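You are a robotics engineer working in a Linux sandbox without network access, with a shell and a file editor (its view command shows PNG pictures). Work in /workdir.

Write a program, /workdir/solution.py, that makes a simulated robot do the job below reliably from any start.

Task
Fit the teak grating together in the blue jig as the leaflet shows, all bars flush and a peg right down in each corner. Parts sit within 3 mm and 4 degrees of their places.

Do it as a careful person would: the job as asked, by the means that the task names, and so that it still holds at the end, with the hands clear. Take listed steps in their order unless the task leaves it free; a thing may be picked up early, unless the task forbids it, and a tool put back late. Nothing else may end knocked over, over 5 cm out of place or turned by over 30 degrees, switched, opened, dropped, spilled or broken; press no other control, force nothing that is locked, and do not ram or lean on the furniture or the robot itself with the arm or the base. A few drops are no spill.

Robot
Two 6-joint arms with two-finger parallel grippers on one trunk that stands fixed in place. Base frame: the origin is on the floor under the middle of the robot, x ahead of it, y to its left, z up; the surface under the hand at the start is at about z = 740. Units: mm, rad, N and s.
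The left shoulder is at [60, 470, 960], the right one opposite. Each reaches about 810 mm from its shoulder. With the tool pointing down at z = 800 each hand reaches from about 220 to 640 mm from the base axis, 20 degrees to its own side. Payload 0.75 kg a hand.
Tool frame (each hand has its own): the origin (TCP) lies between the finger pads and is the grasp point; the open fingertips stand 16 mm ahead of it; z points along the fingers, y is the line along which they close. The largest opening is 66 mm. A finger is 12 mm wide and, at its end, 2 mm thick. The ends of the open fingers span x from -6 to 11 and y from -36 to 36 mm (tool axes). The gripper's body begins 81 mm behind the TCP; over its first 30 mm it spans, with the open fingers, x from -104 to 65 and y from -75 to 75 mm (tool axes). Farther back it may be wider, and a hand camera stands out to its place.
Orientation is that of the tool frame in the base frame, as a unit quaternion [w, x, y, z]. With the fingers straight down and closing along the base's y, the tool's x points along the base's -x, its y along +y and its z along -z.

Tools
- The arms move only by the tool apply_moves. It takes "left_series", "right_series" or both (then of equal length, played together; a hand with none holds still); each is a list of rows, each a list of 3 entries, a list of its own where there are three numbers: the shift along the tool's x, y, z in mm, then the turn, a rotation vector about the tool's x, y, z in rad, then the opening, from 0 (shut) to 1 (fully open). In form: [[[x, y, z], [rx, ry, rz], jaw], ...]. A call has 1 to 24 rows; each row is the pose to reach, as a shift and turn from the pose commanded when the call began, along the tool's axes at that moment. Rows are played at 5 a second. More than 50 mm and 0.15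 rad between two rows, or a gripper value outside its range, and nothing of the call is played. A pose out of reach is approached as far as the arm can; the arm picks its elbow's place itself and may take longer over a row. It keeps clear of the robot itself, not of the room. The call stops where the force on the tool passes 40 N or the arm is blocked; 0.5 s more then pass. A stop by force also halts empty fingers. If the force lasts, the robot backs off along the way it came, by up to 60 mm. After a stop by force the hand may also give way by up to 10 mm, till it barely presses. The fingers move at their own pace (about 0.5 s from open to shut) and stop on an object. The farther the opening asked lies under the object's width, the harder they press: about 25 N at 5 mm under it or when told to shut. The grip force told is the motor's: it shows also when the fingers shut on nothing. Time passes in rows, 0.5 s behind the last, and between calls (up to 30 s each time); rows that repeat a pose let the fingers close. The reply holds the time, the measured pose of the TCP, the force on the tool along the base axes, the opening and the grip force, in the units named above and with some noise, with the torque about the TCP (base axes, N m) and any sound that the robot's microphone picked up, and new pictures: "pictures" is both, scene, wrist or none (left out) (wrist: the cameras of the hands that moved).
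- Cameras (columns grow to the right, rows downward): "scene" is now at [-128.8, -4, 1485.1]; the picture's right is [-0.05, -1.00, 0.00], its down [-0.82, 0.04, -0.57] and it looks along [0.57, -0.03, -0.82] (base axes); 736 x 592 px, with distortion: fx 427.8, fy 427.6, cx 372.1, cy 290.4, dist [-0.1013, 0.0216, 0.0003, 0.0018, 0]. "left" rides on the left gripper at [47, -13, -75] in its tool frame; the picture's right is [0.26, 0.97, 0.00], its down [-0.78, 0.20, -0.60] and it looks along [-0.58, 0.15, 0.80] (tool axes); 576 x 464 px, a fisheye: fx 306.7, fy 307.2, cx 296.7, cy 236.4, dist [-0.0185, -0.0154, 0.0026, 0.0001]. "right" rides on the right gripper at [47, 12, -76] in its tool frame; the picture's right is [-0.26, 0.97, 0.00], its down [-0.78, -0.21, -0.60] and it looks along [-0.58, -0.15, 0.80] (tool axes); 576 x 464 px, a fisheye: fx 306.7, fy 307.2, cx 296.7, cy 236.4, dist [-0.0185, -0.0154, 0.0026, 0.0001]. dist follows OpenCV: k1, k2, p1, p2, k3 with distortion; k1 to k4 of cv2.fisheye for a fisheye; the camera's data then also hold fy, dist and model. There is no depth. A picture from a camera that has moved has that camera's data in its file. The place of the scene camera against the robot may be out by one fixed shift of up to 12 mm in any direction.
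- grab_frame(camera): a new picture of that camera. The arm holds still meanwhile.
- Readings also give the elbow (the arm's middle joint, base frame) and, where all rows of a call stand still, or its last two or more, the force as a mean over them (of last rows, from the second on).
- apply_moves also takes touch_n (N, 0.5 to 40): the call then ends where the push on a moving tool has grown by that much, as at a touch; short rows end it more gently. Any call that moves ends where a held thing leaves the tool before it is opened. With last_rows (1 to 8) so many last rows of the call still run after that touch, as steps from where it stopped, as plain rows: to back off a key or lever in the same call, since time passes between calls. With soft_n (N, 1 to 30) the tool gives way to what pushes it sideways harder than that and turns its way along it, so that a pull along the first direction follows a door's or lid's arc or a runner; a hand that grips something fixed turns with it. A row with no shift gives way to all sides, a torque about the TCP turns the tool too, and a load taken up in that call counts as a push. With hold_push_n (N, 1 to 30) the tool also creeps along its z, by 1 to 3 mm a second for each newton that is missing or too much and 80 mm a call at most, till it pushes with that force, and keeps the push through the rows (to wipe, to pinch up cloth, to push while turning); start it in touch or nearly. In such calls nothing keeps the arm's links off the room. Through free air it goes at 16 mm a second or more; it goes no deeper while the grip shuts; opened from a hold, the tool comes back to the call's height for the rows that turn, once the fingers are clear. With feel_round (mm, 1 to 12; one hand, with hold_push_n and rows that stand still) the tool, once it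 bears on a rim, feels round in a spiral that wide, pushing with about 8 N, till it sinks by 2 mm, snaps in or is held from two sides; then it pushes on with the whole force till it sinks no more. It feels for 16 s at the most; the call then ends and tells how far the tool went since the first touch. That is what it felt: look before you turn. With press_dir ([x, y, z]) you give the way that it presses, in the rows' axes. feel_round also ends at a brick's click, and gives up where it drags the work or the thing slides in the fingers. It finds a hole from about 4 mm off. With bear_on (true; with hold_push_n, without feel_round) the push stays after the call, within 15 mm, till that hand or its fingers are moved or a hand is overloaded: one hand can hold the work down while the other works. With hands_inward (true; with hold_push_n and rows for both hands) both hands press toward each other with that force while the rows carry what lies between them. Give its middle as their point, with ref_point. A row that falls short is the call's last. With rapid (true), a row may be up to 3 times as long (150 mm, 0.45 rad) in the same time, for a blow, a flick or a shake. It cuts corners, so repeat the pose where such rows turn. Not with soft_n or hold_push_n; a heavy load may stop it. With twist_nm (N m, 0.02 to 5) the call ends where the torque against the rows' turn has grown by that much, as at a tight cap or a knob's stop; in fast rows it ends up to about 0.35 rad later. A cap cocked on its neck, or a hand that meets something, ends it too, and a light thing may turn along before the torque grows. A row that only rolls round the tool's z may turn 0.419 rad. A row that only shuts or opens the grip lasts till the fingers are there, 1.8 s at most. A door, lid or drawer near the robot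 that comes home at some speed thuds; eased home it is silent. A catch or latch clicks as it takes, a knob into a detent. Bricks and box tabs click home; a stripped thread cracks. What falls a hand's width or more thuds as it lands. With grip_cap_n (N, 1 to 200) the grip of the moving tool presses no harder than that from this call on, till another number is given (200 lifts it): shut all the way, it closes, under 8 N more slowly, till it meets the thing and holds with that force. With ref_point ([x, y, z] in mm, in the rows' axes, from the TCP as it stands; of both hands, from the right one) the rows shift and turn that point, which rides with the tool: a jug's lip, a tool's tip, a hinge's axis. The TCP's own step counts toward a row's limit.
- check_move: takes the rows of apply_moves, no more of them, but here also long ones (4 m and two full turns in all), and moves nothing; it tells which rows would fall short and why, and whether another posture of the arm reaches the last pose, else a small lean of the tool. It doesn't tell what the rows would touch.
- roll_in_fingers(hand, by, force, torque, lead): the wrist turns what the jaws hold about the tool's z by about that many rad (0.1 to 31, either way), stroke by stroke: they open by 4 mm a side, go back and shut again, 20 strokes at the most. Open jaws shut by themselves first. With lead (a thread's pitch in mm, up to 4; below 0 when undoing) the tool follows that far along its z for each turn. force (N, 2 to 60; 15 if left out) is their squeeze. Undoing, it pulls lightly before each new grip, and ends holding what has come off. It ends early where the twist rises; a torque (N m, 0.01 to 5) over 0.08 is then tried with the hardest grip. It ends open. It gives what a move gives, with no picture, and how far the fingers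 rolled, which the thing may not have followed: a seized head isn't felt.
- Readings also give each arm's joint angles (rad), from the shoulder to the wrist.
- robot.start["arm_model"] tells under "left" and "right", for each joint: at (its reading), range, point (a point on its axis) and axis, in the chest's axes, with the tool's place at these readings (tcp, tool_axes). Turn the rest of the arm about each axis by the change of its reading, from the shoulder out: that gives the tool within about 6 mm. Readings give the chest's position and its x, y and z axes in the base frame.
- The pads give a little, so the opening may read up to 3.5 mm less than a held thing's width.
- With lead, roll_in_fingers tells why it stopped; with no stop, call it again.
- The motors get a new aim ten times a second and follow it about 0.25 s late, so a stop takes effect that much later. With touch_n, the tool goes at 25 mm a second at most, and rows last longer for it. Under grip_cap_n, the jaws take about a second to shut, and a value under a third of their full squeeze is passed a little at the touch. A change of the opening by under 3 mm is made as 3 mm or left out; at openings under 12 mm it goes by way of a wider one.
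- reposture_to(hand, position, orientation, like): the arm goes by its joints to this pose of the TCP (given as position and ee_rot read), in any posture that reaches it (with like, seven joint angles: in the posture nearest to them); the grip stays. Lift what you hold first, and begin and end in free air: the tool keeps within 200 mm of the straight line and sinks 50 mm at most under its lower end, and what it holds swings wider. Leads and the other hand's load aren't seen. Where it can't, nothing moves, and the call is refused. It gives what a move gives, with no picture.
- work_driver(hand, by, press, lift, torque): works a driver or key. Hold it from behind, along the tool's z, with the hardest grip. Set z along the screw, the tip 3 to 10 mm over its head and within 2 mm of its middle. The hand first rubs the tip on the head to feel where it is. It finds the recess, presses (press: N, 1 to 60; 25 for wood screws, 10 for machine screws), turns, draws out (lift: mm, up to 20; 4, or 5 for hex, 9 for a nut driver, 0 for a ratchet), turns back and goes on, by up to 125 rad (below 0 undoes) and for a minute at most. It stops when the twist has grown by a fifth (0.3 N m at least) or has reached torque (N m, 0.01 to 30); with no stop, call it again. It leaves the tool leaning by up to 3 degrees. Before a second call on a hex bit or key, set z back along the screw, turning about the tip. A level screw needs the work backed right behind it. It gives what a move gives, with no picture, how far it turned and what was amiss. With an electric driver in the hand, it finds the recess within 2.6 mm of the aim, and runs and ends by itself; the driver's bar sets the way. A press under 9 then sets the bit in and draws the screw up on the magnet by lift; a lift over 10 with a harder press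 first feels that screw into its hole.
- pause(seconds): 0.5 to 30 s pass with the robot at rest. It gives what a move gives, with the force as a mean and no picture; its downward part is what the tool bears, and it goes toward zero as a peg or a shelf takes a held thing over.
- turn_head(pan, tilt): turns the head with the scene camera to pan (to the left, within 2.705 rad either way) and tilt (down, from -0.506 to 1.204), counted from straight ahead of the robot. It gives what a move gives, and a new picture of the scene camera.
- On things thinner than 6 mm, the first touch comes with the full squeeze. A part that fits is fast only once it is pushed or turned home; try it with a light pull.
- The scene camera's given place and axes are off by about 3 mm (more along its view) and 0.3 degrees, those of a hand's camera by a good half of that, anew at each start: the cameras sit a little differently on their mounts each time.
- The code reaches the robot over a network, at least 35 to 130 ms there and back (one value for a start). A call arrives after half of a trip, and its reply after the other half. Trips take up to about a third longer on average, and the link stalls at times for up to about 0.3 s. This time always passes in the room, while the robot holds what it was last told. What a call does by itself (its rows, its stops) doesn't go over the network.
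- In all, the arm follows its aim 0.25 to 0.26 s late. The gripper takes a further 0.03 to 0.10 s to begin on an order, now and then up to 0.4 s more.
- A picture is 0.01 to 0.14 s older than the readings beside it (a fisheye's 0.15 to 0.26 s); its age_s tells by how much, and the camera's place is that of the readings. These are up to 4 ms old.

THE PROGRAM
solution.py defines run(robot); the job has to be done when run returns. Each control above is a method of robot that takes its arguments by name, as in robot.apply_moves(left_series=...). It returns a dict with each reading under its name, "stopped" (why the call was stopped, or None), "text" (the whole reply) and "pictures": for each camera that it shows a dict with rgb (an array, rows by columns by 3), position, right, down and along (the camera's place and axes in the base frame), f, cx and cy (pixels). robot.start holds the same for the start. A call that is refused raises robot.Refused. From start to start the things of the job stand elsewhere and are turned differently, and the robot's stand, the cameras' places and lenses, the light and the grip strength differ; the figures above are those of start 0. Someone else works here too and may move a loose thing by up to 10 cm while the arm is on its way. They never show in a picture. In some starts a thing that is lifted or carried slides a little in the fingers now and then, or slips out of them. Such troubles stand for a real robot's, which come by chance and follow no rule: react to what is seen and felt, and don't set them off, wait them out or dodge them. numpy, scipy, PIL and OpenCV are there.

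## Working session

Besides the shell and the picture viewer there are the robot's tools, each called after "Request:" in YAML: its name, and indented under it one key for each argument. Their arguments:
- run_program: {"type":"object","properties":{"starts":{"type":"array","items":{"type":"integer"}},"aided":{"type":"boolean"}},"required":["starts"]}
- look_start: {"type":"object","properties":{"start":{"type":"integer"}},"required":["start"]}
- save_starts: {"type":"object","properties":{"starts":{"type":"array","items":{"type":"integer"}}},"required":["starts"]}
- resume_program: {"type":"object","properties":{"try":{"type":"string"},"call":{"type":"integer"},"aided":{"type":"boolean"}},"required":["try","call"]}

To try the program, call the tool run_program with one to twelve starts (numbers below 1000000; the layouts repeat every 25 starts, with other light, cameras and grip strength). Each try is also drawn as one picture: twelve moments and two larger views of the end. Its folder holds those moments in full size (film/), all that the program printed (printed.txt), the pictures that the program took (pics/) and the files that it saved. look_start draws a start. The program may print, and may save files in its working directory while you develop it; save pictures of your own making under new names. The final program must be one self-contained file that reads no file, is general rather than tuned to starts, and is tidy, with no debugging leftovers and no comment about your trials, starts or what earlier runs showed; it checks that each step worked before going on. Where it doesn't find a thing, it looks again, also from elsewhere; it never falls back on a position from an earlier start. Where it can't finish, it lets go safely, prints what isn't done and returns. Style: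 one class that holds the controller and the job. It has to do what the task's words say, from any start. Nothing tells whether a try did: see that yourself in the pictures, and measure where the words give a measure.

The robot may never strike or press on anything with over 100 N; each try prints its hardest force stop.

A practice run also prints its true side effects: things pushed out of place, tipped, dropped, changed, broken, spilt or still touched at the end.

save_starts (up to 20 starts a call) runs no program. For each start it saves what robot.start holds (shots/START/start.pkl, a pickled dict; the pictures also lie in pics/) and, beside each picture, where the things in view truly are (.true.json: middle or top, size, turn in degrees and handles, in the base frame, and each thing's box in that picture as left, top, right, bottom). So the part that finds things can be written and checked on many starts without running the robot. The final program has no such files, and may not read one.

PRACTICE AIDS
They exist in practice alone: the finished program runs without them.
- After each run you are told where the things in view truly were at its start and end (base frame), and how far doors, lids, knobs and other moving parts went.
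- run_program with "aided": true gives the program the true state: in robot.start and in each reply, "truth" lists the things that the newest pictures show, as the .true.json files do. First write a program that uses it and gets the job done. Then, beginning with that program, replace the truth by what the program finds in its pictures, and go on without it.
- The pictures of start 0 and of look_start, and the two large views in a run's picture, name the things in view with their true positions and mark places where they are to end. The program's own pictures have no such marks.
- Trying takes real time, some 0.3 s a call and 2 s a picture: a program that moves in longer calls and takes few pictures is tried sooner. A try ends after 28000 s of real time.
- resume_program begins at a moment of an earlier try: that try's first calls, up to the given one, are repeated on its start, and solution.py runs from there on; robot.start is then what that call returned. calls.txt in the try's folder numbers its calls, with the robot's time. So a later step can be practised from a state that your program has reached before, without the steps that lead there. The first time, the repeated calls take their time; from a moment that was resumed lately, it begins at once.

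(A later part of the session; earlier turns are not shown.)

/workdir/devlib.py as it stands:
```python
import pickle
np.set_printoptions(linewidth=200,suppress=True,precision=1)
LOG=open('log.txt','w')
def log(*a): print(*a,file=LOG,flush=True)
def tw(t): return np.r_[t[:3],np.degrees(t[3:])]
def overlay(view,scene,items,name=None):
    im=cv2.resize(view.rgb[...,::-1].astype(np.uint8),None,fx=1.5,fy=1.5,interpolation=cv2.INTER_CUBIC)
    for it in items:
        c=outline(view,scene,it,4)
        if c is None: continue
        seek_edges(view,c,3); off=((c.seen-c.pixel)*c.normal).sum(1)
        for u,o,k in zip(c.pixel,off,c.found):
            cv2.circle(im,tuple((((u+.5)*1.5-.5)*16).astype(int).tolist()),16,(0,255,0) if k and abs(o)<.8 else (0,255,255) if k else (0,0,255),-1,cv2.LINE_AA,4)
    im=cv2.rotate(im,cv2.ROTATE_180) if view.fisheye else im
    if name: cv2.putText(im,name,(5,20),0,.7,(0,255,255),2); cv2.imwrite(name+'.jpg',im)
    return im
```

```bash
cd /workdir && ls && wc -l src/*.py devlib.py devrun.py && cat src/a_geom.py src/b_parts.py
```

```text
V.pkl
V2.pkl
ba.py
base.py
base2.py
build.py
cal.py
cam.py
core.py
dev1.py
dev2.py
dev3.py
dev4.py
devlib.py
devrun.py
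fing.py
kin.py
lay.py
log.txt
mont.py
pics
runs
shots
solution.py
src
start0
t1.py
t10.py
t11.py
t12.py
t13.py
t14.py
t2.py
t3.py
t4.py
t5.py
t6.py
t7.py
t8.py
t9.py
v
vis.py
  160 src/a_geom.py
   92 src/b_parts.py
  243 src/c_vision.py
  211 src/d_search.py
   54 src/d_zgrips.py
  201 src/e_arm.py
  402 src/f_job.py
   16 devlib.py
   43 devrun.py
 1422 total
"""Fits the teak grating together in its jig.

Every part is found by fitting a model of its outline to the pictures. The arms are first
calibrated against the jig; each part is then picked, measured in the hand, steered over its
place, lowered, and checked before the next one is fetched.
Units are mm and rad; poses are 4 x 4 matrices in the base frame.
"""
from itertools import product
from types import SimpleNamespace as Record

import cv2
import numpy as np
from scipy.spatial.transform import Rotation

# ---------------------------------------------------------------------------- poses


def shift(x=0.0, y=0.0, z=0.0):
    pose = np.eye(4)
    pose[:3, 3] = x, y, z
    return pose


def turn(axis, angle):
    """Rotation about the x (0), y (1) or z (2) axis."""
    pose, a, b = np.eye(4), (axis + 1) % 3, (axis + 2) % 3
    pose[a, a] = pose[b, b] = np.cos(angle)
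    pose[b, a], pose[a, b] = np.sin(angle), -np.sin(angle)
    return pose


def from_twist(twist):
    """Pose from a shift followed by a rotation vector."""
    pose = shift(*twist[:3])
    pose[:3, :3] = cv2.Rodrigues(np.array(twist[3:], float))[0]
    return pose


def to_twist(pose):
    return np.r_[pose[:3, 3], Rotation.from_matrix(pose[:3, :3]).as_rotvec()]


def inverse(pose):
    result = np.eye(4)
    result[:3, :3] = pose[:3, :3].T
    result[:3, 3] = -pose[:3, 3] @ pose[:3, :3]
    return result


def carry(pose, points):
    return points @ pose[:3, :3].T + pose[:3, 3]


def difference(pose, reference):
    """Shift and turn, along the base axes, that take the reference to the pose."""
    rotation = Rotation.from_matrix(pose[:3, :3] @ reference[:3, :3].T)
    return np.r_[pose[:3, 3] - reference[:3, 3], rotation.as_rotvec()]


def heading(vector):
    return np.arctan2(vector[1], vector[0])


def unit(vectors):
    return vectors / np.maximum(np.linalg.norm(vectors, axis=-1, keepdims=True), 1e-9)


def hand_down(yaw, pitch=0.0, lean=0.0):
    """Fingers down, hand camera looking along yaw, the fingers pitched forward."""
    return turn(2, yaw) @ turn(0, lean) @ turn(1, np.pi - pitch)


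# ---------------------------------------------------------------------------- the arms

UPPER_ARM, ELBOW_OFFSET, FOREARM, HAND = 300.0, 60.0, 300.0, 199.8
JOINT_LOW = np.array([-3.0, -1.7, 0.36, -3.0, 0.12, -3.02])
JOINT_HIGH = np.array([3.0, 1.215, 2.9, 3.0, 2.17, 3.02])
CAMERA_MOUNT = {"left": (47.1, -12.55, -74.95, -0.5433, -0.4186, 1.2640),
                "right": (47.25, 12.65, -74.75, -0.4478, -0.5822, 1.7592)}
FULL_OPENING, FINGER_TIP = 66.0, 17.6
# Errors of an arm: joint offsets, sag of three joints, place of its base, place of its tool.
CALIBRATION_SPREAD = np.r_[[0.04] * 6, [0.015] * 3, [7.0] * 3, [0.006] * 3, [0.6] * 3, [0.003] * 3]


def shoulder(side):
    """side is 1 for the left arm and -1 for the right one."""
    return np.array([60.0, 470.0 * side, 960.0])


def forward(side, q):
    """Tool pose at the six joint angles."""
    pose = shift(*shoulder(side)) @ turn(2, -side * q[0]) @ turn(1, q[1])
    pose = pose @ shift(ELBOW_OFFSET, 0, UPPER_ARM) @ turn(1, q[2]) @ shift(z=FOREARM)
    return pose @ turn(2, -side * q[3]) @ turn(1, q[4]) @ turn(2, -side * q[5]) @ shift(z=HAND)


def backward(side, pose):
    """Joint angles for a tool pose. Beyond reach the elbow angle falls below its limit."""
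    wrist = pose[:3, 3] - HAND * pose[:3, 2] - shoulder(side)
    upper, skew = np.hypot(UPPER_ARM, ELBOW_OFFSET), np.arctan2(ELBOW_OFFSET, UPPER_ARM)
    cosine = (wrist @ wrist - upper ** 2 - FOREARM ** 2) / (2 * upper * FOREARM)
    bend = np.arccos(np.clip(cosine, -1, 1))
    slope = np.arctan2(np.hypot(wrist[0], wrist[1]), wrist[2])
    lift = slope - np.arctan2(FOREARM * np.sin(bend), upper + FOREARM * np.cos(bend)) - skew
    rest = (turn(2, heading(wrist)) @ turn(1, lift + bend + skew))[:3, :3].T @ pose[:3, :3]
    return np.array([-side * heading(wrist), lift, bend + skew, -side * heading(rest[:, 2]),
                     np.arccos(np.clip(rest[2, 2], -1, 1)),
                     -side * np.arctan2(rest[2, 1], -rest[2, 0])])


def gravity_loads(q):
    """The load of the arm's weight on shoulder, elbow and wrist, each about 1 at its most."""
    upper, fore = np.sin(q[1] + 0.2), np.sin(q[1] + q[2])
    hand = np.sin(q[1] + q[2] + q[4] * np.cos(q[3]))
    return np.array([0.55 * upper + 0.35 * fore + 0.1 * hand, 0.75 * fore + 0.25 * hand, hand])


def joint_errors(q, errors):
    """How far the true joint angles lie from their readings."""
    sag = errors[6:9] * gravity_loads(q)
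    return errors[:6] + [0, sag[0], sag[1], 0, sag[2], 0]


def friction_lag(q):
    """Command less reading of each joint while it moves in the negative and positive sense."""
    upper, elbow, _ = gravity_loads(q)
    return np.array([[-2, -4 - 50 * upper, -4 - 6 * elbow, -4, -6, -4],
                     [2, 2 - 11 * upper, 1, 4, 4, 4]]) / 1000


def resting_lag(q):
    """The command less reading that leaves the joints where they are."""
    return friction_lag(q).mean(0)


def base_error(side, errors):
    return shift(*shoulder(side)) @ from_twist(errors[9:15]) @ shift(*-shoulder(side))


def true_forward(side, q, errors):
    return (base_error(side, errors) @ forward(side, q + joint_errors(q, errors))
            @ from_twist(errors[15:]))


def true_backward(side, pose, errors):
    q = backward(side, inverse(base_error(side, errors)) @ pose @ inverse(from_twist(errors[15:])))
    return q - joint_errors(q - joint_errors(q, errors), errors)


def slack(q):
    """Distance of the joints from their nearest limit."""
    return min((q - JOINT_LOW).min(), (JOINT_HIGH - q).min())


def jacobian(function, x, step=1e-5):
    """Derivative of a pose-valued function."""
    here = function(x)
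    return np.array([difference(function(x + d), here) for d in step * np.eye(len(x))]).T / step


# ---------------------------------------------------------------------------- the parts

TABLE, PLATE, BAR_HEIGHT, PEG_LENGTH, PEG_RADIUS = 740.0, 12.0, 20.0, 30.0, 5.0
PALE, BLUE, TEAK, OAK = range(4)
# log(red / green) and log(blue / green) of each material
CHROMA = np.array([[0.06, -0.21], [-0.26, 0.28], [0.45, -0.36], [0.2, -0.42]])


def solid(rings):
    """Edges of a convex solid through stacked rings of corners, with their faces' normals."""
    corners, n, top = np.concatenate(rings).astype(float), len(rings[0]), len(rings) - 1
    faces = [list(range(n))[::-1], list(range(top * n, top * n + n))]
    faces += [[k + i, k + (i + 1) % n, k + n + (i + 1) % n, k + n + i]
              for k in range(0, top * n, n) for i in range(n)]
    sides = {}
    for face in faces:
        a, b, c, d = corners[face[:4]]
        for edge in zip(face, face[1:] + face[:1]):
            sides.setdefault(tuple(sorted(edge)), []).append(unit(np.cross(c - a, d - b)))
    return corners[np.array(list(sides))], np.array(list(sides.values()))


def block(centre, half, bottom, top, chamfer=(0.0, 0.0)):
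    def ring(z, inset):
        return [[*(np.add(centre, np.subtract(half, inset) * corner)), z]
                for corner in ((-1, -1), (1, -1), (1, 1), (-1, 1))]
    return solid([ring(bottom, 0), ring(top - max(*chamfer, 0.5), 0), ring(top, chamfer)])


def model(solids, materials, axes=np.eye(3)):
    """A part made of solids; each is also bounded by slabs along the axes, for ray casting."""
    spans = [edges.reshape(-1, 3) @ axes.T for edges, _ in solids]
    return Record(edges=np.concatenate([edges for edges, _ in solids]),
                  normals=np.concatenate([normals for _, normals in solids]),
                  edge_material=np.repeat(materials, [len(edges) for edges, _ in solids]),
                  materials=np.array(materials), axes=axes,
                  slabs=np.array([[span.min(0), span.max(0)] for span in spans]))


def jig_model():
    """The plate, long along x, with its fences and guide blocks, and the peg rack before it."""
    guides = [((154.3 * s, 0), (8, 96)) for s in (-1, 1)]
    guides += [((100 * s, 104.3 * t), (25, 8)) for s in (-1, 1) for t in (-1, 1)]
    guides += [((100 * s, 50 * t), (11, 15.7)) for s in (-1, 1) for t in (-1, 0, 1)]
    solids = [block((0, 0), (166, 116), 0, PLATE), block((0, 168), (100, 14), 0, PLATE)]
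    solids += [block(*guide, PLATE, PLATE + 8, (2, 2)) for guide in guides]
    return model(solids, [BLUE] + [PALE] * (len(solids) - 1))


def bar_model(length, width):
    """Along x. Long bars have their teeth up, short ones down."""
    reach, up = (100, 1) if length > 200 else (50, -1)
    solids = [block((0, 0), (length / 2, width / 2), -BAR_HEIGHT / 2, 0)]
    solids += [block((x, 0), (15.6, width / 2), 0, BAR_HEIGHT / 2, (1.3, 0))
               for x in range(-reach, reach + 1, 50)]
    flip = np.array([1, up, up])
    bar = model([(edges * flip, normals * flip) for edges, normals in solids], [TEAK] * len(solids))
    bar.half = np.array([length, width, BAR_HEIGHT]) / 2
    return bar


def peg_model():
    """Along z."""
    angles = np.arange(16) * np.pi / 8
    around = np.c_[np.cos(angles), np.sin(angles), 0 * angles]
    rings = [around * (PEG_RADIUS - inset) + [0, 0, end * (PEG_LENGTH / 2 - back)]
             for end, inset, back in ((-1, 1, 0), (-1, 0, 1), (1, 0, 1), (1, 1, 0))]
    peg = model([solid(rings)], [OAK], np.r_[around[:8], [[0, 0, 1]]])
    peg.half = np.array([PEG_RADIUS, PEG_RADIUS, PEG_LENGTH / 2])
    return peg


MODELS = {"jig": jig_model(), "peg": peg_model(),
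          "long frame rail": bar_model(292, 30), "long bearer": bar_model(292, 18),
          "short frame rail": bar_model(192, 30), "cross slat": bar_model(192, 18)}


def thing(kind, pose):
    return Record(kind=kind, model=MODELS[kind], pose=pose)


def leaflet_steps():
    """Kind and pose in the jig of every part, in the order of assembly."""
    level, across = PLATE + BAR_HEIGHT / 2, turn(2, np.pi / 2)
    steps = [("long frame rail", shift(0, y, level)) for y in (-81, 81)]
    steps += [("long bearer", shift(0, y, level)) for y in (-25, 25)]
    steps += [("short frame rail", shift(x, 0, level) @ across) for x in (131, -131)]
    steps += [("cross slat", shift(x, 0, level) @ across) for x in (75, 25, -25, -75)]
    return steps + [("peg", shift(x, y, PLATE + PEG_LENGTH / 2))
                    for y in (-81, 81) for x in (131, -131)]
```

```bash
cd /workdir && cat src/c_vision.py src/d_search.py
```

```text
# ---------------------------------------------------------------------------- pictures


def make_view(picture):
    """A picture with its lens and pose, and how far each pixel lies from the black robot."""
    rgb = picture["rgb"].astype(np.float32)
    smooth = cv2.GaussianBlur(rgb, (0, 0), 1.2)
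    red, green, blue = np.moveaxis(smooth, 2, 0)
    value = smooth.max(2)
    dark = (value < 0.36 * np.percentile(value, 85)) & (red < 1.22 * green + 2) & (blue < 1.45 * red + 4)
    dark = cv2.morphologyEx(dark.astype(np.uint8), cv2.MORPH_OPEN, np.ones((7, 7), np.uint8))
    pose = shift(*picture["position"])
    axes = np.array([picture["right"], picture["down"], picture["along"]], float).T
    pose[:3, :3] = Rotation.from_matrix(axes).as_matrix()
    return Record(rgb=rgb, pose=pose, fisheye=picture["model"] == "fisheye",
                  focal=np.array([picture["f"], picture["fy"]]), dist=np.array(picture["dist"], float),
                  centre=np.array([picture["cx"], picture["cy"]]),
                  clear=cv2.distanceTransform(np.pad(1 - dark, 1), cv2.DIST_L2, 3)[1:-1, 1:-1])


def project(view, points):
    """Pixels of points in the base frame; what lies behind the camera lands far outside."""
    local, k = carry(inverse(view.pose), points), view.dist
    if view.fisheye:
        radius = np.maximum(np.hypot(local[..., 0], local[..., 1]), 1e-9)
        angle = np.arctan2(radius, local[..., 2])
        bent = angle * np.polyval([*k[::-1], 1], np.minimum(angle ** 2, 2))
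        return local[..., :2] * (bent / radius)[..., None] * view.focal + view.centre
    x, y = np.moveaxis(local[..., :2] / np.maximum(local[..., 2:], 1e-3), -1, 0)
    r2 = np.minimum(x * x + y * y, 3)
    gain = np.polyval([k[4], k[1], k[0], 1], r2)
    return np.stack([x * gain + 2 * k[2] * x * y + k[3] * (r2 + 2 * x * x),
                     y * gain + 2 * k[3] * x * y + k[2] * (r2 + 2 * y * y)], -1) * view.focal + view.centre


def rays(view, pixels):
    """Directions in the base frame through a list of pixels."""
    flat = (pixels - view.centre) / view.focal
    if view.fisheye:
        angle = bent = np.linalg.norm(flat, axis=1, keepdims=True)
        for _ in range(6):
            angle = bent / np.polyval([*view.dist[::-1], 1], np.minimum(angle ** 2, 2))
        local = np.c_[unit(flat) * np.sin(angle), np.cos(angle)]
    else:
        flat = cv2.undistortPoints(flat[:, None], np.eye(3), view.dist)[:, 0]
        local = unit(np.c_[flat, np.ones(len(flat))])
    return local @ view.pose[:3, :3].T


def sample(image, pixels):
    """The image at a two-dimensional array of pixels; zero outside it."""
    return cv2.remap(image, np.clip(pixels, -9, 9999).astype(np.float32), None, cv2.INTER_LINEAR)


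def chroma(rgb):
    logs = np.log(rgb + 6)
    return logs[..., ::2] - logs[..., 1:2]


def cast(scene, origin, directions):
    """Range, material and index of what each ray meets first; pale wood if it meets nothing."""
    nearest = np.full(len(directions), np.inf)
    material, index = np.full(len(directions), PALE), np.full(len(directions), -1)
    for i, item in enumerate(scene):
        axes = item.pose[:3, :3] @ item.model.axes.T
        slabs = item.model.slabs - (origin - item.pose[:3, 3]) @ axes
        rate = 1 / (directions @ axes + 1e-12)
        a, b = slabs[:, 0].min(0) * rate, slabs[:, 1].max(0) * rate
        near = np.flatnonzero(np.maximum(np.minimum(a, b).max(1), 0) < np.maximum(a, b).min(1))
        a, b = slabs[:, 0] * rate[near, None], slabs[:, 1] * rate[near, None]
        enter, leave = np.minimum(a, b).max(2), np.maximum(a, b).min(2)
        enter[(enter >= leave) | (enter <= 0)] = np.inf
        hit = enter.min(1) < nearest[near]
        nearest[near[hit]], index[near[hit]] = enter.min(1)[hit], i
        material[near[hit]] = item.model.materials[enter.argmin(1)[hit]]
    return nearest, material, index


def outline(view, scene, item, spacing):
    """Points on the item's contour that the camera should see against another material."""
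    shape, eye = item.model, carry(inverse(item.pose), view.pose[:3, 3])
    facing = np.einsum("ejk,ek->ej", shape.normals, eye - shape.edges[:, 0]) > 0
    edge = np.flatnonzero(facing[:, 0] != facing[:, 1])
    a, b = shape.edges[edge, 0], shape.edges[edge, 1]
    closest = np.linalg.norm(np.array([a, b, (a + b) / 2]) - eye, axis=2).min(0)
    counts = np.round(np.linalg.norm(b - a, axis=1) / closest * view.focal[0] / spacing).astype(int)
    if not counts.any():
        return None
    edge, a, b = (np.repeat(values, counts, 0) for values in (edge, a, b))
    local = a + (b - a) * np.concatenate([(np.arange(n) + 0.5) / n for n in counts if n])[:, None]
    pixel, ahead, outside = project(view, carry(item.pose, np.array(
        [local, local + 0.5 * unit(b - a), local + 0.3 * shape.normals[edge].sum(1)])))
    normal = unit((ahead - pixel)[:, ::-1] * [1, -1])
    normal *= np.sign(((outside - pixel) * normal).sum(1))[:, None]
    distance = np.linalg.norm(local - eye, axis=1)
    keep = sample(view.clear, pixel[None])[0] > 4
    keep &= np.linalg.norm(ahead - pixel, axis=1) * distance > 0.1 * view.focal[0]
    if not keep.any():
        return None
    edge, local, pixel, normal, distance = (v[keep] for v in (edge, local, pixel, normal, distance))
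    probes = rays(view, np.concatenate([pixel + step * normal for step in (2.2, 3.8, -2.2)]))
    ranges, material, index = (v.reshape(3, -1) for v in cast(scene, view.pose[:3, 3], probes))
    own, me = shape.edge_material[edge], [other is item for other in scene].index(True)
    keep = (material[0] != own) & (material[1] == material[0]) & (material[2] == own) & (index[2] == me)
    keep &= (ranges[0] > distance - np.where(index[0] == me, 8, 2)) & (ranges[2] > distance - 25)
    if not keep.any():
        return None
    return Record(item=item, local=local[keep], pixel=pixel[keep], normal=normal[keep],
                  contrast=(CHROMA[own] - CHROMA[material[0]])[keep])


def steepest(profiles):
    """Where each profile rises most, in samples from its middle."""
    rise = np.diff(profiles, axis=1)
    rise = np.maximum(rise - 0.25 * rise.max(1, keepdims=True), 0) + 1e-9
    return rise @ (np.arange(rise.shape[1]) - (rise.shape[1] - 1) / 2) / rise.sum(1)


def seek_edges(view, contour, reach):
    """Looks across each contour point for the expected change of colour."""
    steps, rows = np.arange(-reach - 4, reach + 5), np.arange(len(contour.pixel))
    lines = contour.pixel[:, None] + steps[:, None] * contour.normal[:, None]
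    along = (contour.normal[:, ::-1] * [-1, 1])[:, None]
    colours = sum(sample(view.rgb, lines + k * along) for k in (-1.2, 0, 1.2)) / 3
    free = sample(view.clear, lines) > 2
    likeness = np.einsum("nsk,nk->ns", chroma(colours), contour.contrast)
    likeness /= (contour.contrast ** 2).sum(1)[:, None]

    def at(values, k):
        return values[:, 4 + k:len(steps) - 4 + k]
    change = sum(at(likeness, -k) - at(likeness, k) for k in (1, 2, 3)) / 3
    change *= at(free, -3) & at(free, 0) & at(free, 3)
    best = (np.minimum(change, 1 + 0.2 * change) * (1 - 0.35 * (steps[4:-4] / reach) ** 2)).argmax(1)
    near = colours[rows[:, None], best[:, None] + np.arange(1, 8)]
    inner, outer = unit(near[:, :2].mean(1)), near[:, -2:].mean(1)
    telling = outer - inner * (inner * outer).sum(1)[:, None]
    offset = best - reach + steepest(np.einsum("nsk,nk->ns", near, telling))
    contour.found = (change[rows, best] > 0.33) & (best > 0) & (best < 2 * reach)
    contour.seen = contour.pixel + contour.normal * offset[:, None]


def misfit(view, points, normals, seen):
    """Pixel error across each edge, and its change with a move of the edge's point."""
    pixels = project(view, points + np.r_[np.zeros((1, 3)), 0.05 * np.eye(3)][:, None])
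    across = (pixels * normals).sum(2)
    return (seen * normals).sum(1) - across[0], (across[1:] - across[0]).T / 0.05


def twist_gradient(frame, points, gradient):
    """Turns a gradient for moves of points into one for a twist of the frame they ride on."""
    gradient = gradient @ frame[:3, :3]
    return np.c_[gradient, np.cross(carry(inverse(frame), points), gradient)]


def freedom(item, spread, frame=None):
    """Lets a fit move the item (or the view) by a twist of the frame, with that prior spread."""
    covariance = np.diag(np.square(spread)) if np.ndim(spread) == 1 else spread
    return Record(item=item, start=item.pose, frame=item.pose if frame is None else frame,
                  prior=np.linalg.inv(covariance + 1e-10 * np.eye(6)), twist=np.zeros(6))


def resting(item, slide, spin):
    """The freedom of a thing that rests on a level surface."""
    return freedom(item, [slide, slide, 0, 0, 0, spin], shift(*item.pose[:3, 3]))


def fit(view, scene, items, freedoms, reaches):
    """Moves what is free until the items' outlines lie on the picture's edges.

    Each item is told how many of its contour points are in sight and how many were met.
    Returns the information that the picture holds on the twists.
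    """
    twists = np.concatenate([free.twist for free in freedoms])
    prior = np.zeros((len(twists), len(twists)))
    for k, free in enumerate(freedoms):
        prior[6 * k:6 * k + 6, 6 * k:6 * k + 6] = free.prior
    information = 0 * prior
    for reach in reaches:
        for item in items:
            item.in_sight = item.met = 0
        contours = [outline(view, scene, item, 4 if reach < 6 else 6) for item in items]
        contours = [contour for contour in contours if contour]
        for contour in contours:
            seek_edges(view, contour, reach)
        for sharpness in (1, 1.5, 2.5):
            scale = max(0.5, reach / 3 / sharpness)
            information, pull = 0 * prior, -prior @ twists
            for contour in contours:
                points = carry(contour.item.pose, contour.local)
                error, gradient = misfit(view, points, contour.normal, contour.seen)
                rows = np.zeros((len(error), len(twists)))
                for k, free in enumerate(freedoms):
                    if free.item is view or free.item is contour.item:
                        rows[:, 6 * k:6 * k + 6] = twist_gradient(
                            free.frame, points, -gradient if free.item is view else gradient)
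                weight = contour.found / (1 + (error / scale) ** 2) ** 2 / (2 * scale) ** 2
                information += rows.T @ (rows * weight[:, None])
                pull += rows.T @ (weight * error)
                contour.item.in_sight = len(error)
                contour.item.met = int((contour.found & (abs(error) < 1.3)).sum())
            twists += np.linalg.solve(information + prior, pull)
            for free, twist in zip(freedoms, twists.reshape(-1, 6)):
                free.item.pose = free.frame @ from_twist(twist) @ inverse(free.frame) @ free.start
    return information


def agreement(item):
    """Share of the item's expected contour that the last fit met."""
    return item.met / (item.in_sight + 5)


def fit_mount(picture, nominal, opening):
    """The hand camera's pose in the tool frame, from the outline of the open fingers."""
    view, lines = make_view(picture), []
    for s in (-1, 1):
        far, near = np.array([[x, s * (opening / 2 + 0.07), FINGER_TIP] for x in (-1.43, 8.4)])
        lines += [(far, [-0.356, 0.097 * s, -1], 2, 26, [-1, -3 * s, 0]),
                  (far, [1, 0, 0], 2, 8, [0, -s, 1]),
                  (near + [0, 2.09 * s, 0], [0.2, 0.432 * s, -1], 2, 26, [1, s, 0.5])]
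    points, tangents, outward = np.concatenate(
        [[[start + t * np.array(way), way, out] for t in np.linspace(first, last, 8)]
         for start, way, first, last, out in lines]).transpose(1, 0, 2)
    grey, rows = view.rgb.mean(2), np.arange(len(points))
    prior, twist = np.diag([1.5 ** -2] * 3 + [0.003 ** -2] * 3), np.zeros(6)
    view.pose = nominal
    for reach in (20, 16, 12, 8, 6, 4, 3, 3):
        pixel, ahead, outside = project(view, np.array(
            [points, points + 0.3 * tangents, points + 0.2 * outward]))
        normal = unit((ahead - pixel)[:, ::-1] * [1, -1])
        normal *= np.sign(((outside - pixel) * normal).sum(1))[:, None]
        shades = sample(grey, pixel[:, None] + np.arange(-reach - 3, reach + 4)[:, None] * normal[:, None])
        rise = np.log((shades[:, 5:-1] + 10) / (shades[:, 1:-5] + 10))
        best = rise.argmax(1)
        offset = best - reach + steepest(shades[rows[:, None], best[:, None] + np.arange(7)])
        error, gradient = misfit(view, points, normal, pixel + normal * offset[:, None])
        gradient = twist_gradient(nominal, points, -gradient)
        weight = 4 * (rise.max(1) > 0.6) / (1 + (error / max(0.5, reach / 3)) ** 2) ** 2
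        twist += np.linalg.solve(gradient.T @ (gradient * weight[:, None]) + prior,
                                 gradient.T @ (weight * error) - prior @ twist)
        view.pose = nominal @ from_twist(twist)
    return view.pose, np.mean(abs(error) < 1)


# ---------------------------------------------------------------------------- searching the table

CELL = 2.0
GRID_START = np.array([150.0, -760.0])
GRID = np.stack(np.meshgrid(np.arange(400), np.arange(760), indexing="ij"), -1) * CELL + GRID_START


def from_above(view, image, z):
    """The image laid onto the table's grid at height z; rows run along x, columns along y."""
    return sample(image, project(view, np.dstack([GRID, np.full(GRID.shape[:2], z)])))


def likeness(view, material):
    """Per pixel 0 for the pale table and 1 for the material, whatever the colour cast."""
    colours = chroma(cv2.GaussianBlur(view.rgb, (0, 0), 0.6))
    bright = view.rgb[..., 1] > np.percentile(view.rgb[..., 1], 75)
    contrast = CHROMA[material] - CHROMA[PALE]
    share = (colours - np.median(colours[bright], axis=0)) @ contrast / (contrast @ contrast)
    return np.where(view.clear > 1, share, 0).astype(np.float32)


def find_jig(view):
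    blue = (from_above(view, likeness(view, BLUE), TABLE + PLATE) > 0.55).astype(np.uint8)
    blue = cv2.morphologyEx(blue, cv2.MORPH_OPEN, np.ones((3, 3), np.uint8))
    _, labels, stats, _ = cv2.connectedComponentsWithStats(blue)
    for label in 1 + np.argsort(-stats[1:, cv2.CC_STAT_AREA])[:3]:
        centre, size, angle = cv2.minAreaRect(GRID[labels == label].astype(np.float32))
        yaw = np.radians(angle + 90 * (size[0] < size[1])) % np.pi
        jig = thing("jig", shift(*centre, TABLE) @ turn(2, yaw))
        fit(view, [jig], [jig], [resting(jig, 20, 0.1)], (8, 5, 3, 3))
        if jig.met > 30 and agreement(jig) > 0.5:
            return jig
    return None


def find_leaflet(view, jig):
    """A box that fills the room of the white leaflet, which leans back behind the jig."""
    offset = GRID - jig.pose[:2, 3]
    white = from_above(view, likeness(view, BLUE), TABLE) > 0.2
    white &= (offset[..., 0] > 135) & (abs(offset[..., 1]) < 450)
    white = cv2.morphologyEx(white.astype(np.uint8), cv2.MORPH_OPEN, np.ones((5, 5), np.uint8))
    count, labels, stats, _ = cv2.connectedComponentsWithStats(white)
    if count < 2 or stats[1:, cv2.CC_STAT_AREA].max() < 3000:
        return None
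    white = labels == 1 + stats[1:, cv2.CC_STAT_AREA].argmax()
    columns = np.flatnonzero(white.any(0))
    front = GRID[white.argmax(0)[columns], columns]
    slope = np.median(front[20:, 0] - front[:-20, 0]) / (20 * CELL)
    depth = front[:, 0] - slope * front[:, 1]
    ends = front[abs(depth - np.median(depth)) < 12][[0, -1]]
    face = shift(*ends.mean(0), TABLE) @ turn(2, -np.arctan(slope)) @ turn(1, 0.5)
    return face @ shift(100, 0, 120), np.array([100, np.linalg.norm(ends[1] - ends[0]) / 2 + 15, 220])


def oblongs(evidence, sizes, turns, least):
    """Places where an oblong of one of the sizes stands out: score, size and pose, best first."""
    side, found = int(np.hypot(*evidence.shape)), []
    for yaw in np.arange(turns) * np.pi / turns:
        # The map is turned so that an oblong of this heading runs along its columns.
        axes = turn(2, yaw)[:2, :2]
        origin = np.array(evidence.shape) / 2 - axes @ [side / 2, side / 2]
        turned = cv2.warpAffine(evidence, np.c_[axes[::-1, ::-1], origin[::-1]], (side, side),
                                flags=cv2.INTER_LINEAR | cv2.WARP_INVERSE_MAP)
        for size in sizes:
            length, width = (int(extent / CELL) | 1 for extent in size)
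            strip, cap = cv2.blur(turned, (3, length)), cv2.blur(turned, (width, 3))
            rim = sum(np.roll(strip, s * (width // 2 + 4), 1) + np.roll(cap, s * (length // 2 + 4), 0)
                      for s in (-1, 1))
            score = cv2.blur(turned, (width, length)) - 0.35 * rim
            peaks = (score > least) & (score == cv2.dilate(score, np.ones((11, 7), np.uint8)))
            found += [(score[tuple(cell)], size,
                       shift(*GRID_START + CELL * (origin + axes @ cell)) @ turn(2, yaw))
                      for cell in np.argwhere(peaks)]
    return sorted(found, key=lambda match: -match[0])


def overlaps(item, others):
    """Whether the item's long axis runs through any of the others."""
    axis = np.eye(3)[item.model.half.argmax()] * (item.model.half - 4)
    spine = carry(item.pose, np.linspace(-1, 1, 31)[:, None] * axis)
    return gaps(spine, boxes_of(others)).min() < 2


def find_bars(view, kinds, known):
    """Finds bars of these kinds on the table by their teak colour, best match first."""
    teak = np.clip(2.5 * (likeness(view, TEAK) - 0.15), 0, 1)
    teak = np.min([from_above(view, teak, TABLE + z) for z in (7, 14)], axis=0)
    bars, sizes = [], {(2 * MODELS[kind].half[0], 22) for kind in kinds}
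    for _, (length, _), place in oblongs(teak, sizes, 60, 0.45):
        guesses = [thing(kind, shift(z=TABLE + BAR_HEIGHT / 2) @ place) for kind in sorted(set(kinds))
                   if 2 * MODELS[kind].half[0] == length]
        if overlaps(guesses[0], known + bars):
            continue
        for bar in guesses:
            fit(view, known + bars + [bar], [bar], [resting(bar, 6, 0.04)], (4, 3, 3))
        bar = max(guesses, key=agreement)
        if agreement(bar) > 0.5 and [b.kind for b in bars].count(bar.kind) < kinds.count(bar.kind):
            bars.append(bar)
    return bars


def oak_marks(view):
    """Per pixel up to 1 where a small thing is yellower than its surroundings, but not teak."""
    oak, teak = likeness(view, OAK), likeness(view, TEAK)
    reddish = cv2.dilate((teak > 0.15 + 0.42 * np.maximum(oak, 0)).astype(np.uint8), np.ones((3, 3)))
    ground = cv2.medianBlur((np.clip(oak + 1, 0.9, 2) * 120).astype(np.uint8), 61) / 120 - 1
    return (np.clip(2.5 * (oak - np.minimum(ground, 0.4)), 0, 1) * (1 - reddish)).astype(np.float32)


def find_pegs(views, known, floor=TABLE):
    """Finds pegs that stand or lie on the floor's level, from where the views agree on oak."""
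    marks, levels = [oak_marks(view) for view in views], []
    for z in floor + np.array([PEG_RADIUS, PEG_LENGTH / 2, PEG_LENGTH - 4]):
        total, weights = 0, 1e-4
        for view, mark in zip(views, marks):
            seen = from_above(view, np.dstack([mark, (view.clear > 2).astype(np.float32)]), z)
            offset = np.linalg.norm(GRID - view.pose[:2, 3], axis=2)
            weight = seen[..., 1] * (150 / np.hypot(offset, view.pose[2, 3] - z)) ** 2
            total, weights = total + weight * np.sqrt(seen[..., 0]), weights + weight
        levels.append(((total / (weights + 0.02)) ** 2).astype(np.float32))
    guesses = [shift(z=floor + PEG_LENGTH / 2) @ place for _, _, place
               in oblongs(np.minimum(levels[1], levels[2]), [(6, 6)], 1, 0.3)[:8]]
    guesses += [shift(z=floor + PEG_RADIUS) @ place @ turn(1, np.pi / 2) for _, _, place
                in oblongs(levels[0], [(26, 6)], 18, 0.3)[:12]]
    guesses = [thing("peg", pose) for pose in guesses]
    for peg in guesses:
        met = in_sight = 0
        for view in sorted(views, key=lambda v: -np.linalg.norm(v.pose[:3, 3] - peg.pose[:3, 3]))[-4:]:
            fit(view, known + [peg], [peg], [resting(peg, 1.5, 0.1)], (3, 3))
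            met, in_sight = met + peg.met, in_sight + peg.in_sight
        peg.met, peg.in_sight = met, in_sight
    pegs = []
    for peg in sorted(guesses, key=agreement, reverse=True):
        if agreement(peg) > 0.2 and not overlaps(peg, [k for k in known if k.kind != "jig"] + pegs):
            pegs.append(peg)
    return pegs


# ---------------------------------------------------------------------------- keeping clear


def boxes_of(items):
    """Pose and half size of a box round each solid of the items."""
    boxes = []
    for item in items:
        if item.kind == "peg":
            boxes.append((item.pose, item.model.half))
        else:
            boxes += [(item.pose @ shift(*(low + high) / 2), (high - low) / 2)
                      for low, high in item.model.slabs]
    return boxes


def gaps(points, boxes, floor=TABLE):
    """Distance of each point from the nearest box or the floor; negative inside."""
    nearest = points[:, 2] - floor
    middle = points.mean(0)
    extent = np.linalg.norm(points - middle, axis=1).max() + 40
    for pose, half in boxes:
        if (abs((middle - pose[:3, 3]) @ pose[:3, :3]) - half).max() < extent:
            nearest = np.minimum(nearest, (abs((points - pose[:3, 3]) @ pose[:3, :3]) - half).max(1))
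    return nearest


def cage(low, high, spacing):
    """Points on the surface of a box."""
    ticks = [np.linspace(a, b, int(np.ceil((b - a) / spacing)) + 1) for a, b in zip(low, high)]
    points = np.array(list(product(*ticks)))
    return points[((points == low) | (points == high)).any(1)]


HAND_BODY = np.concatenate([cage((-30, -75, -105), (30, 75, -80), 15),
                            cage((30, -25, -98), (66, 25, -70), 12),
                            cage((-105, -22, -140), (-50, 22, -103), 20),
                            cage((-40, -40, -230), (40, 40, -105), 40)])


def finger_points(opening):
    """Points on both fingers, in the tool frame."""
    return np.array([[x, s * (opening / 2 + y), FINGER_TIP - t]
                     for t in (0, 4, 8, 13, 19, 26, 34, 43, 52, 62, 72, 85) for s in (-1, 1)
                     for x in np.linspace(-1.5 - 0.4 * t, 8.5 + 0.25 * t, 2 + t // 14)
                     for y in (0, min(2.1 + 0.43 * t, 28))])


def stance(side, pose):
    """A pose as the wrist's bearing, range and height, and the hand's yaw, pitch and lean."""
    wrist = pose[:3, 3] - HAND * pose[:3, 2] - shoulder(side)
    yaw, lean, pitch = Rotation.from_matrix((pose @ hand_down(0))[:3, :3]).as_euler("ZXY")
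    yaw = (yaw - heading(wrist) + np.pi) % (2 * np.pi) - np.pi
    return np.array([heading(wrist), np.hypot(*wrist[:2]), wrist[2], yaw, -pitch, lean])


def from_stance(side, bearing, distance, height, yaw, pitch, lean):
    wrist = shoulder(side) + [distance * np.cos(bearing), distance * np.sin(bearing), height]
    return shift(*wrist) @ hand_down(bearing + yaw, pitch, lean) @ shift(z=HAND)


def route(side, start, goal, rise, retreat):
    """Poses from start to goal that keep a load level, arched up and toward the shoulder."""
    first, last = stance(side, start), stance(side, goal)
    change = last - first
    length = np.linalg.norm(goal[:3, 3] - start[:3, 3]) + 2 * max(rise, retreat)
    turning = abs(change[0] + change[3]) + np.hypot(change[4], change[5])
    poses = []
    for t in np.linspace(0, 1, int(max(length / 28, turning / 0.085, abs(change[3]) / 0.12)) + 2)[1:]:
        arch = min(1, 3 * t, 3 - 3 * t) * np.array([0, -retreat, rise, 0, 0, 0])
        poses.append(from_stance(side, *(first + t * change + arch)))
    return poses
```

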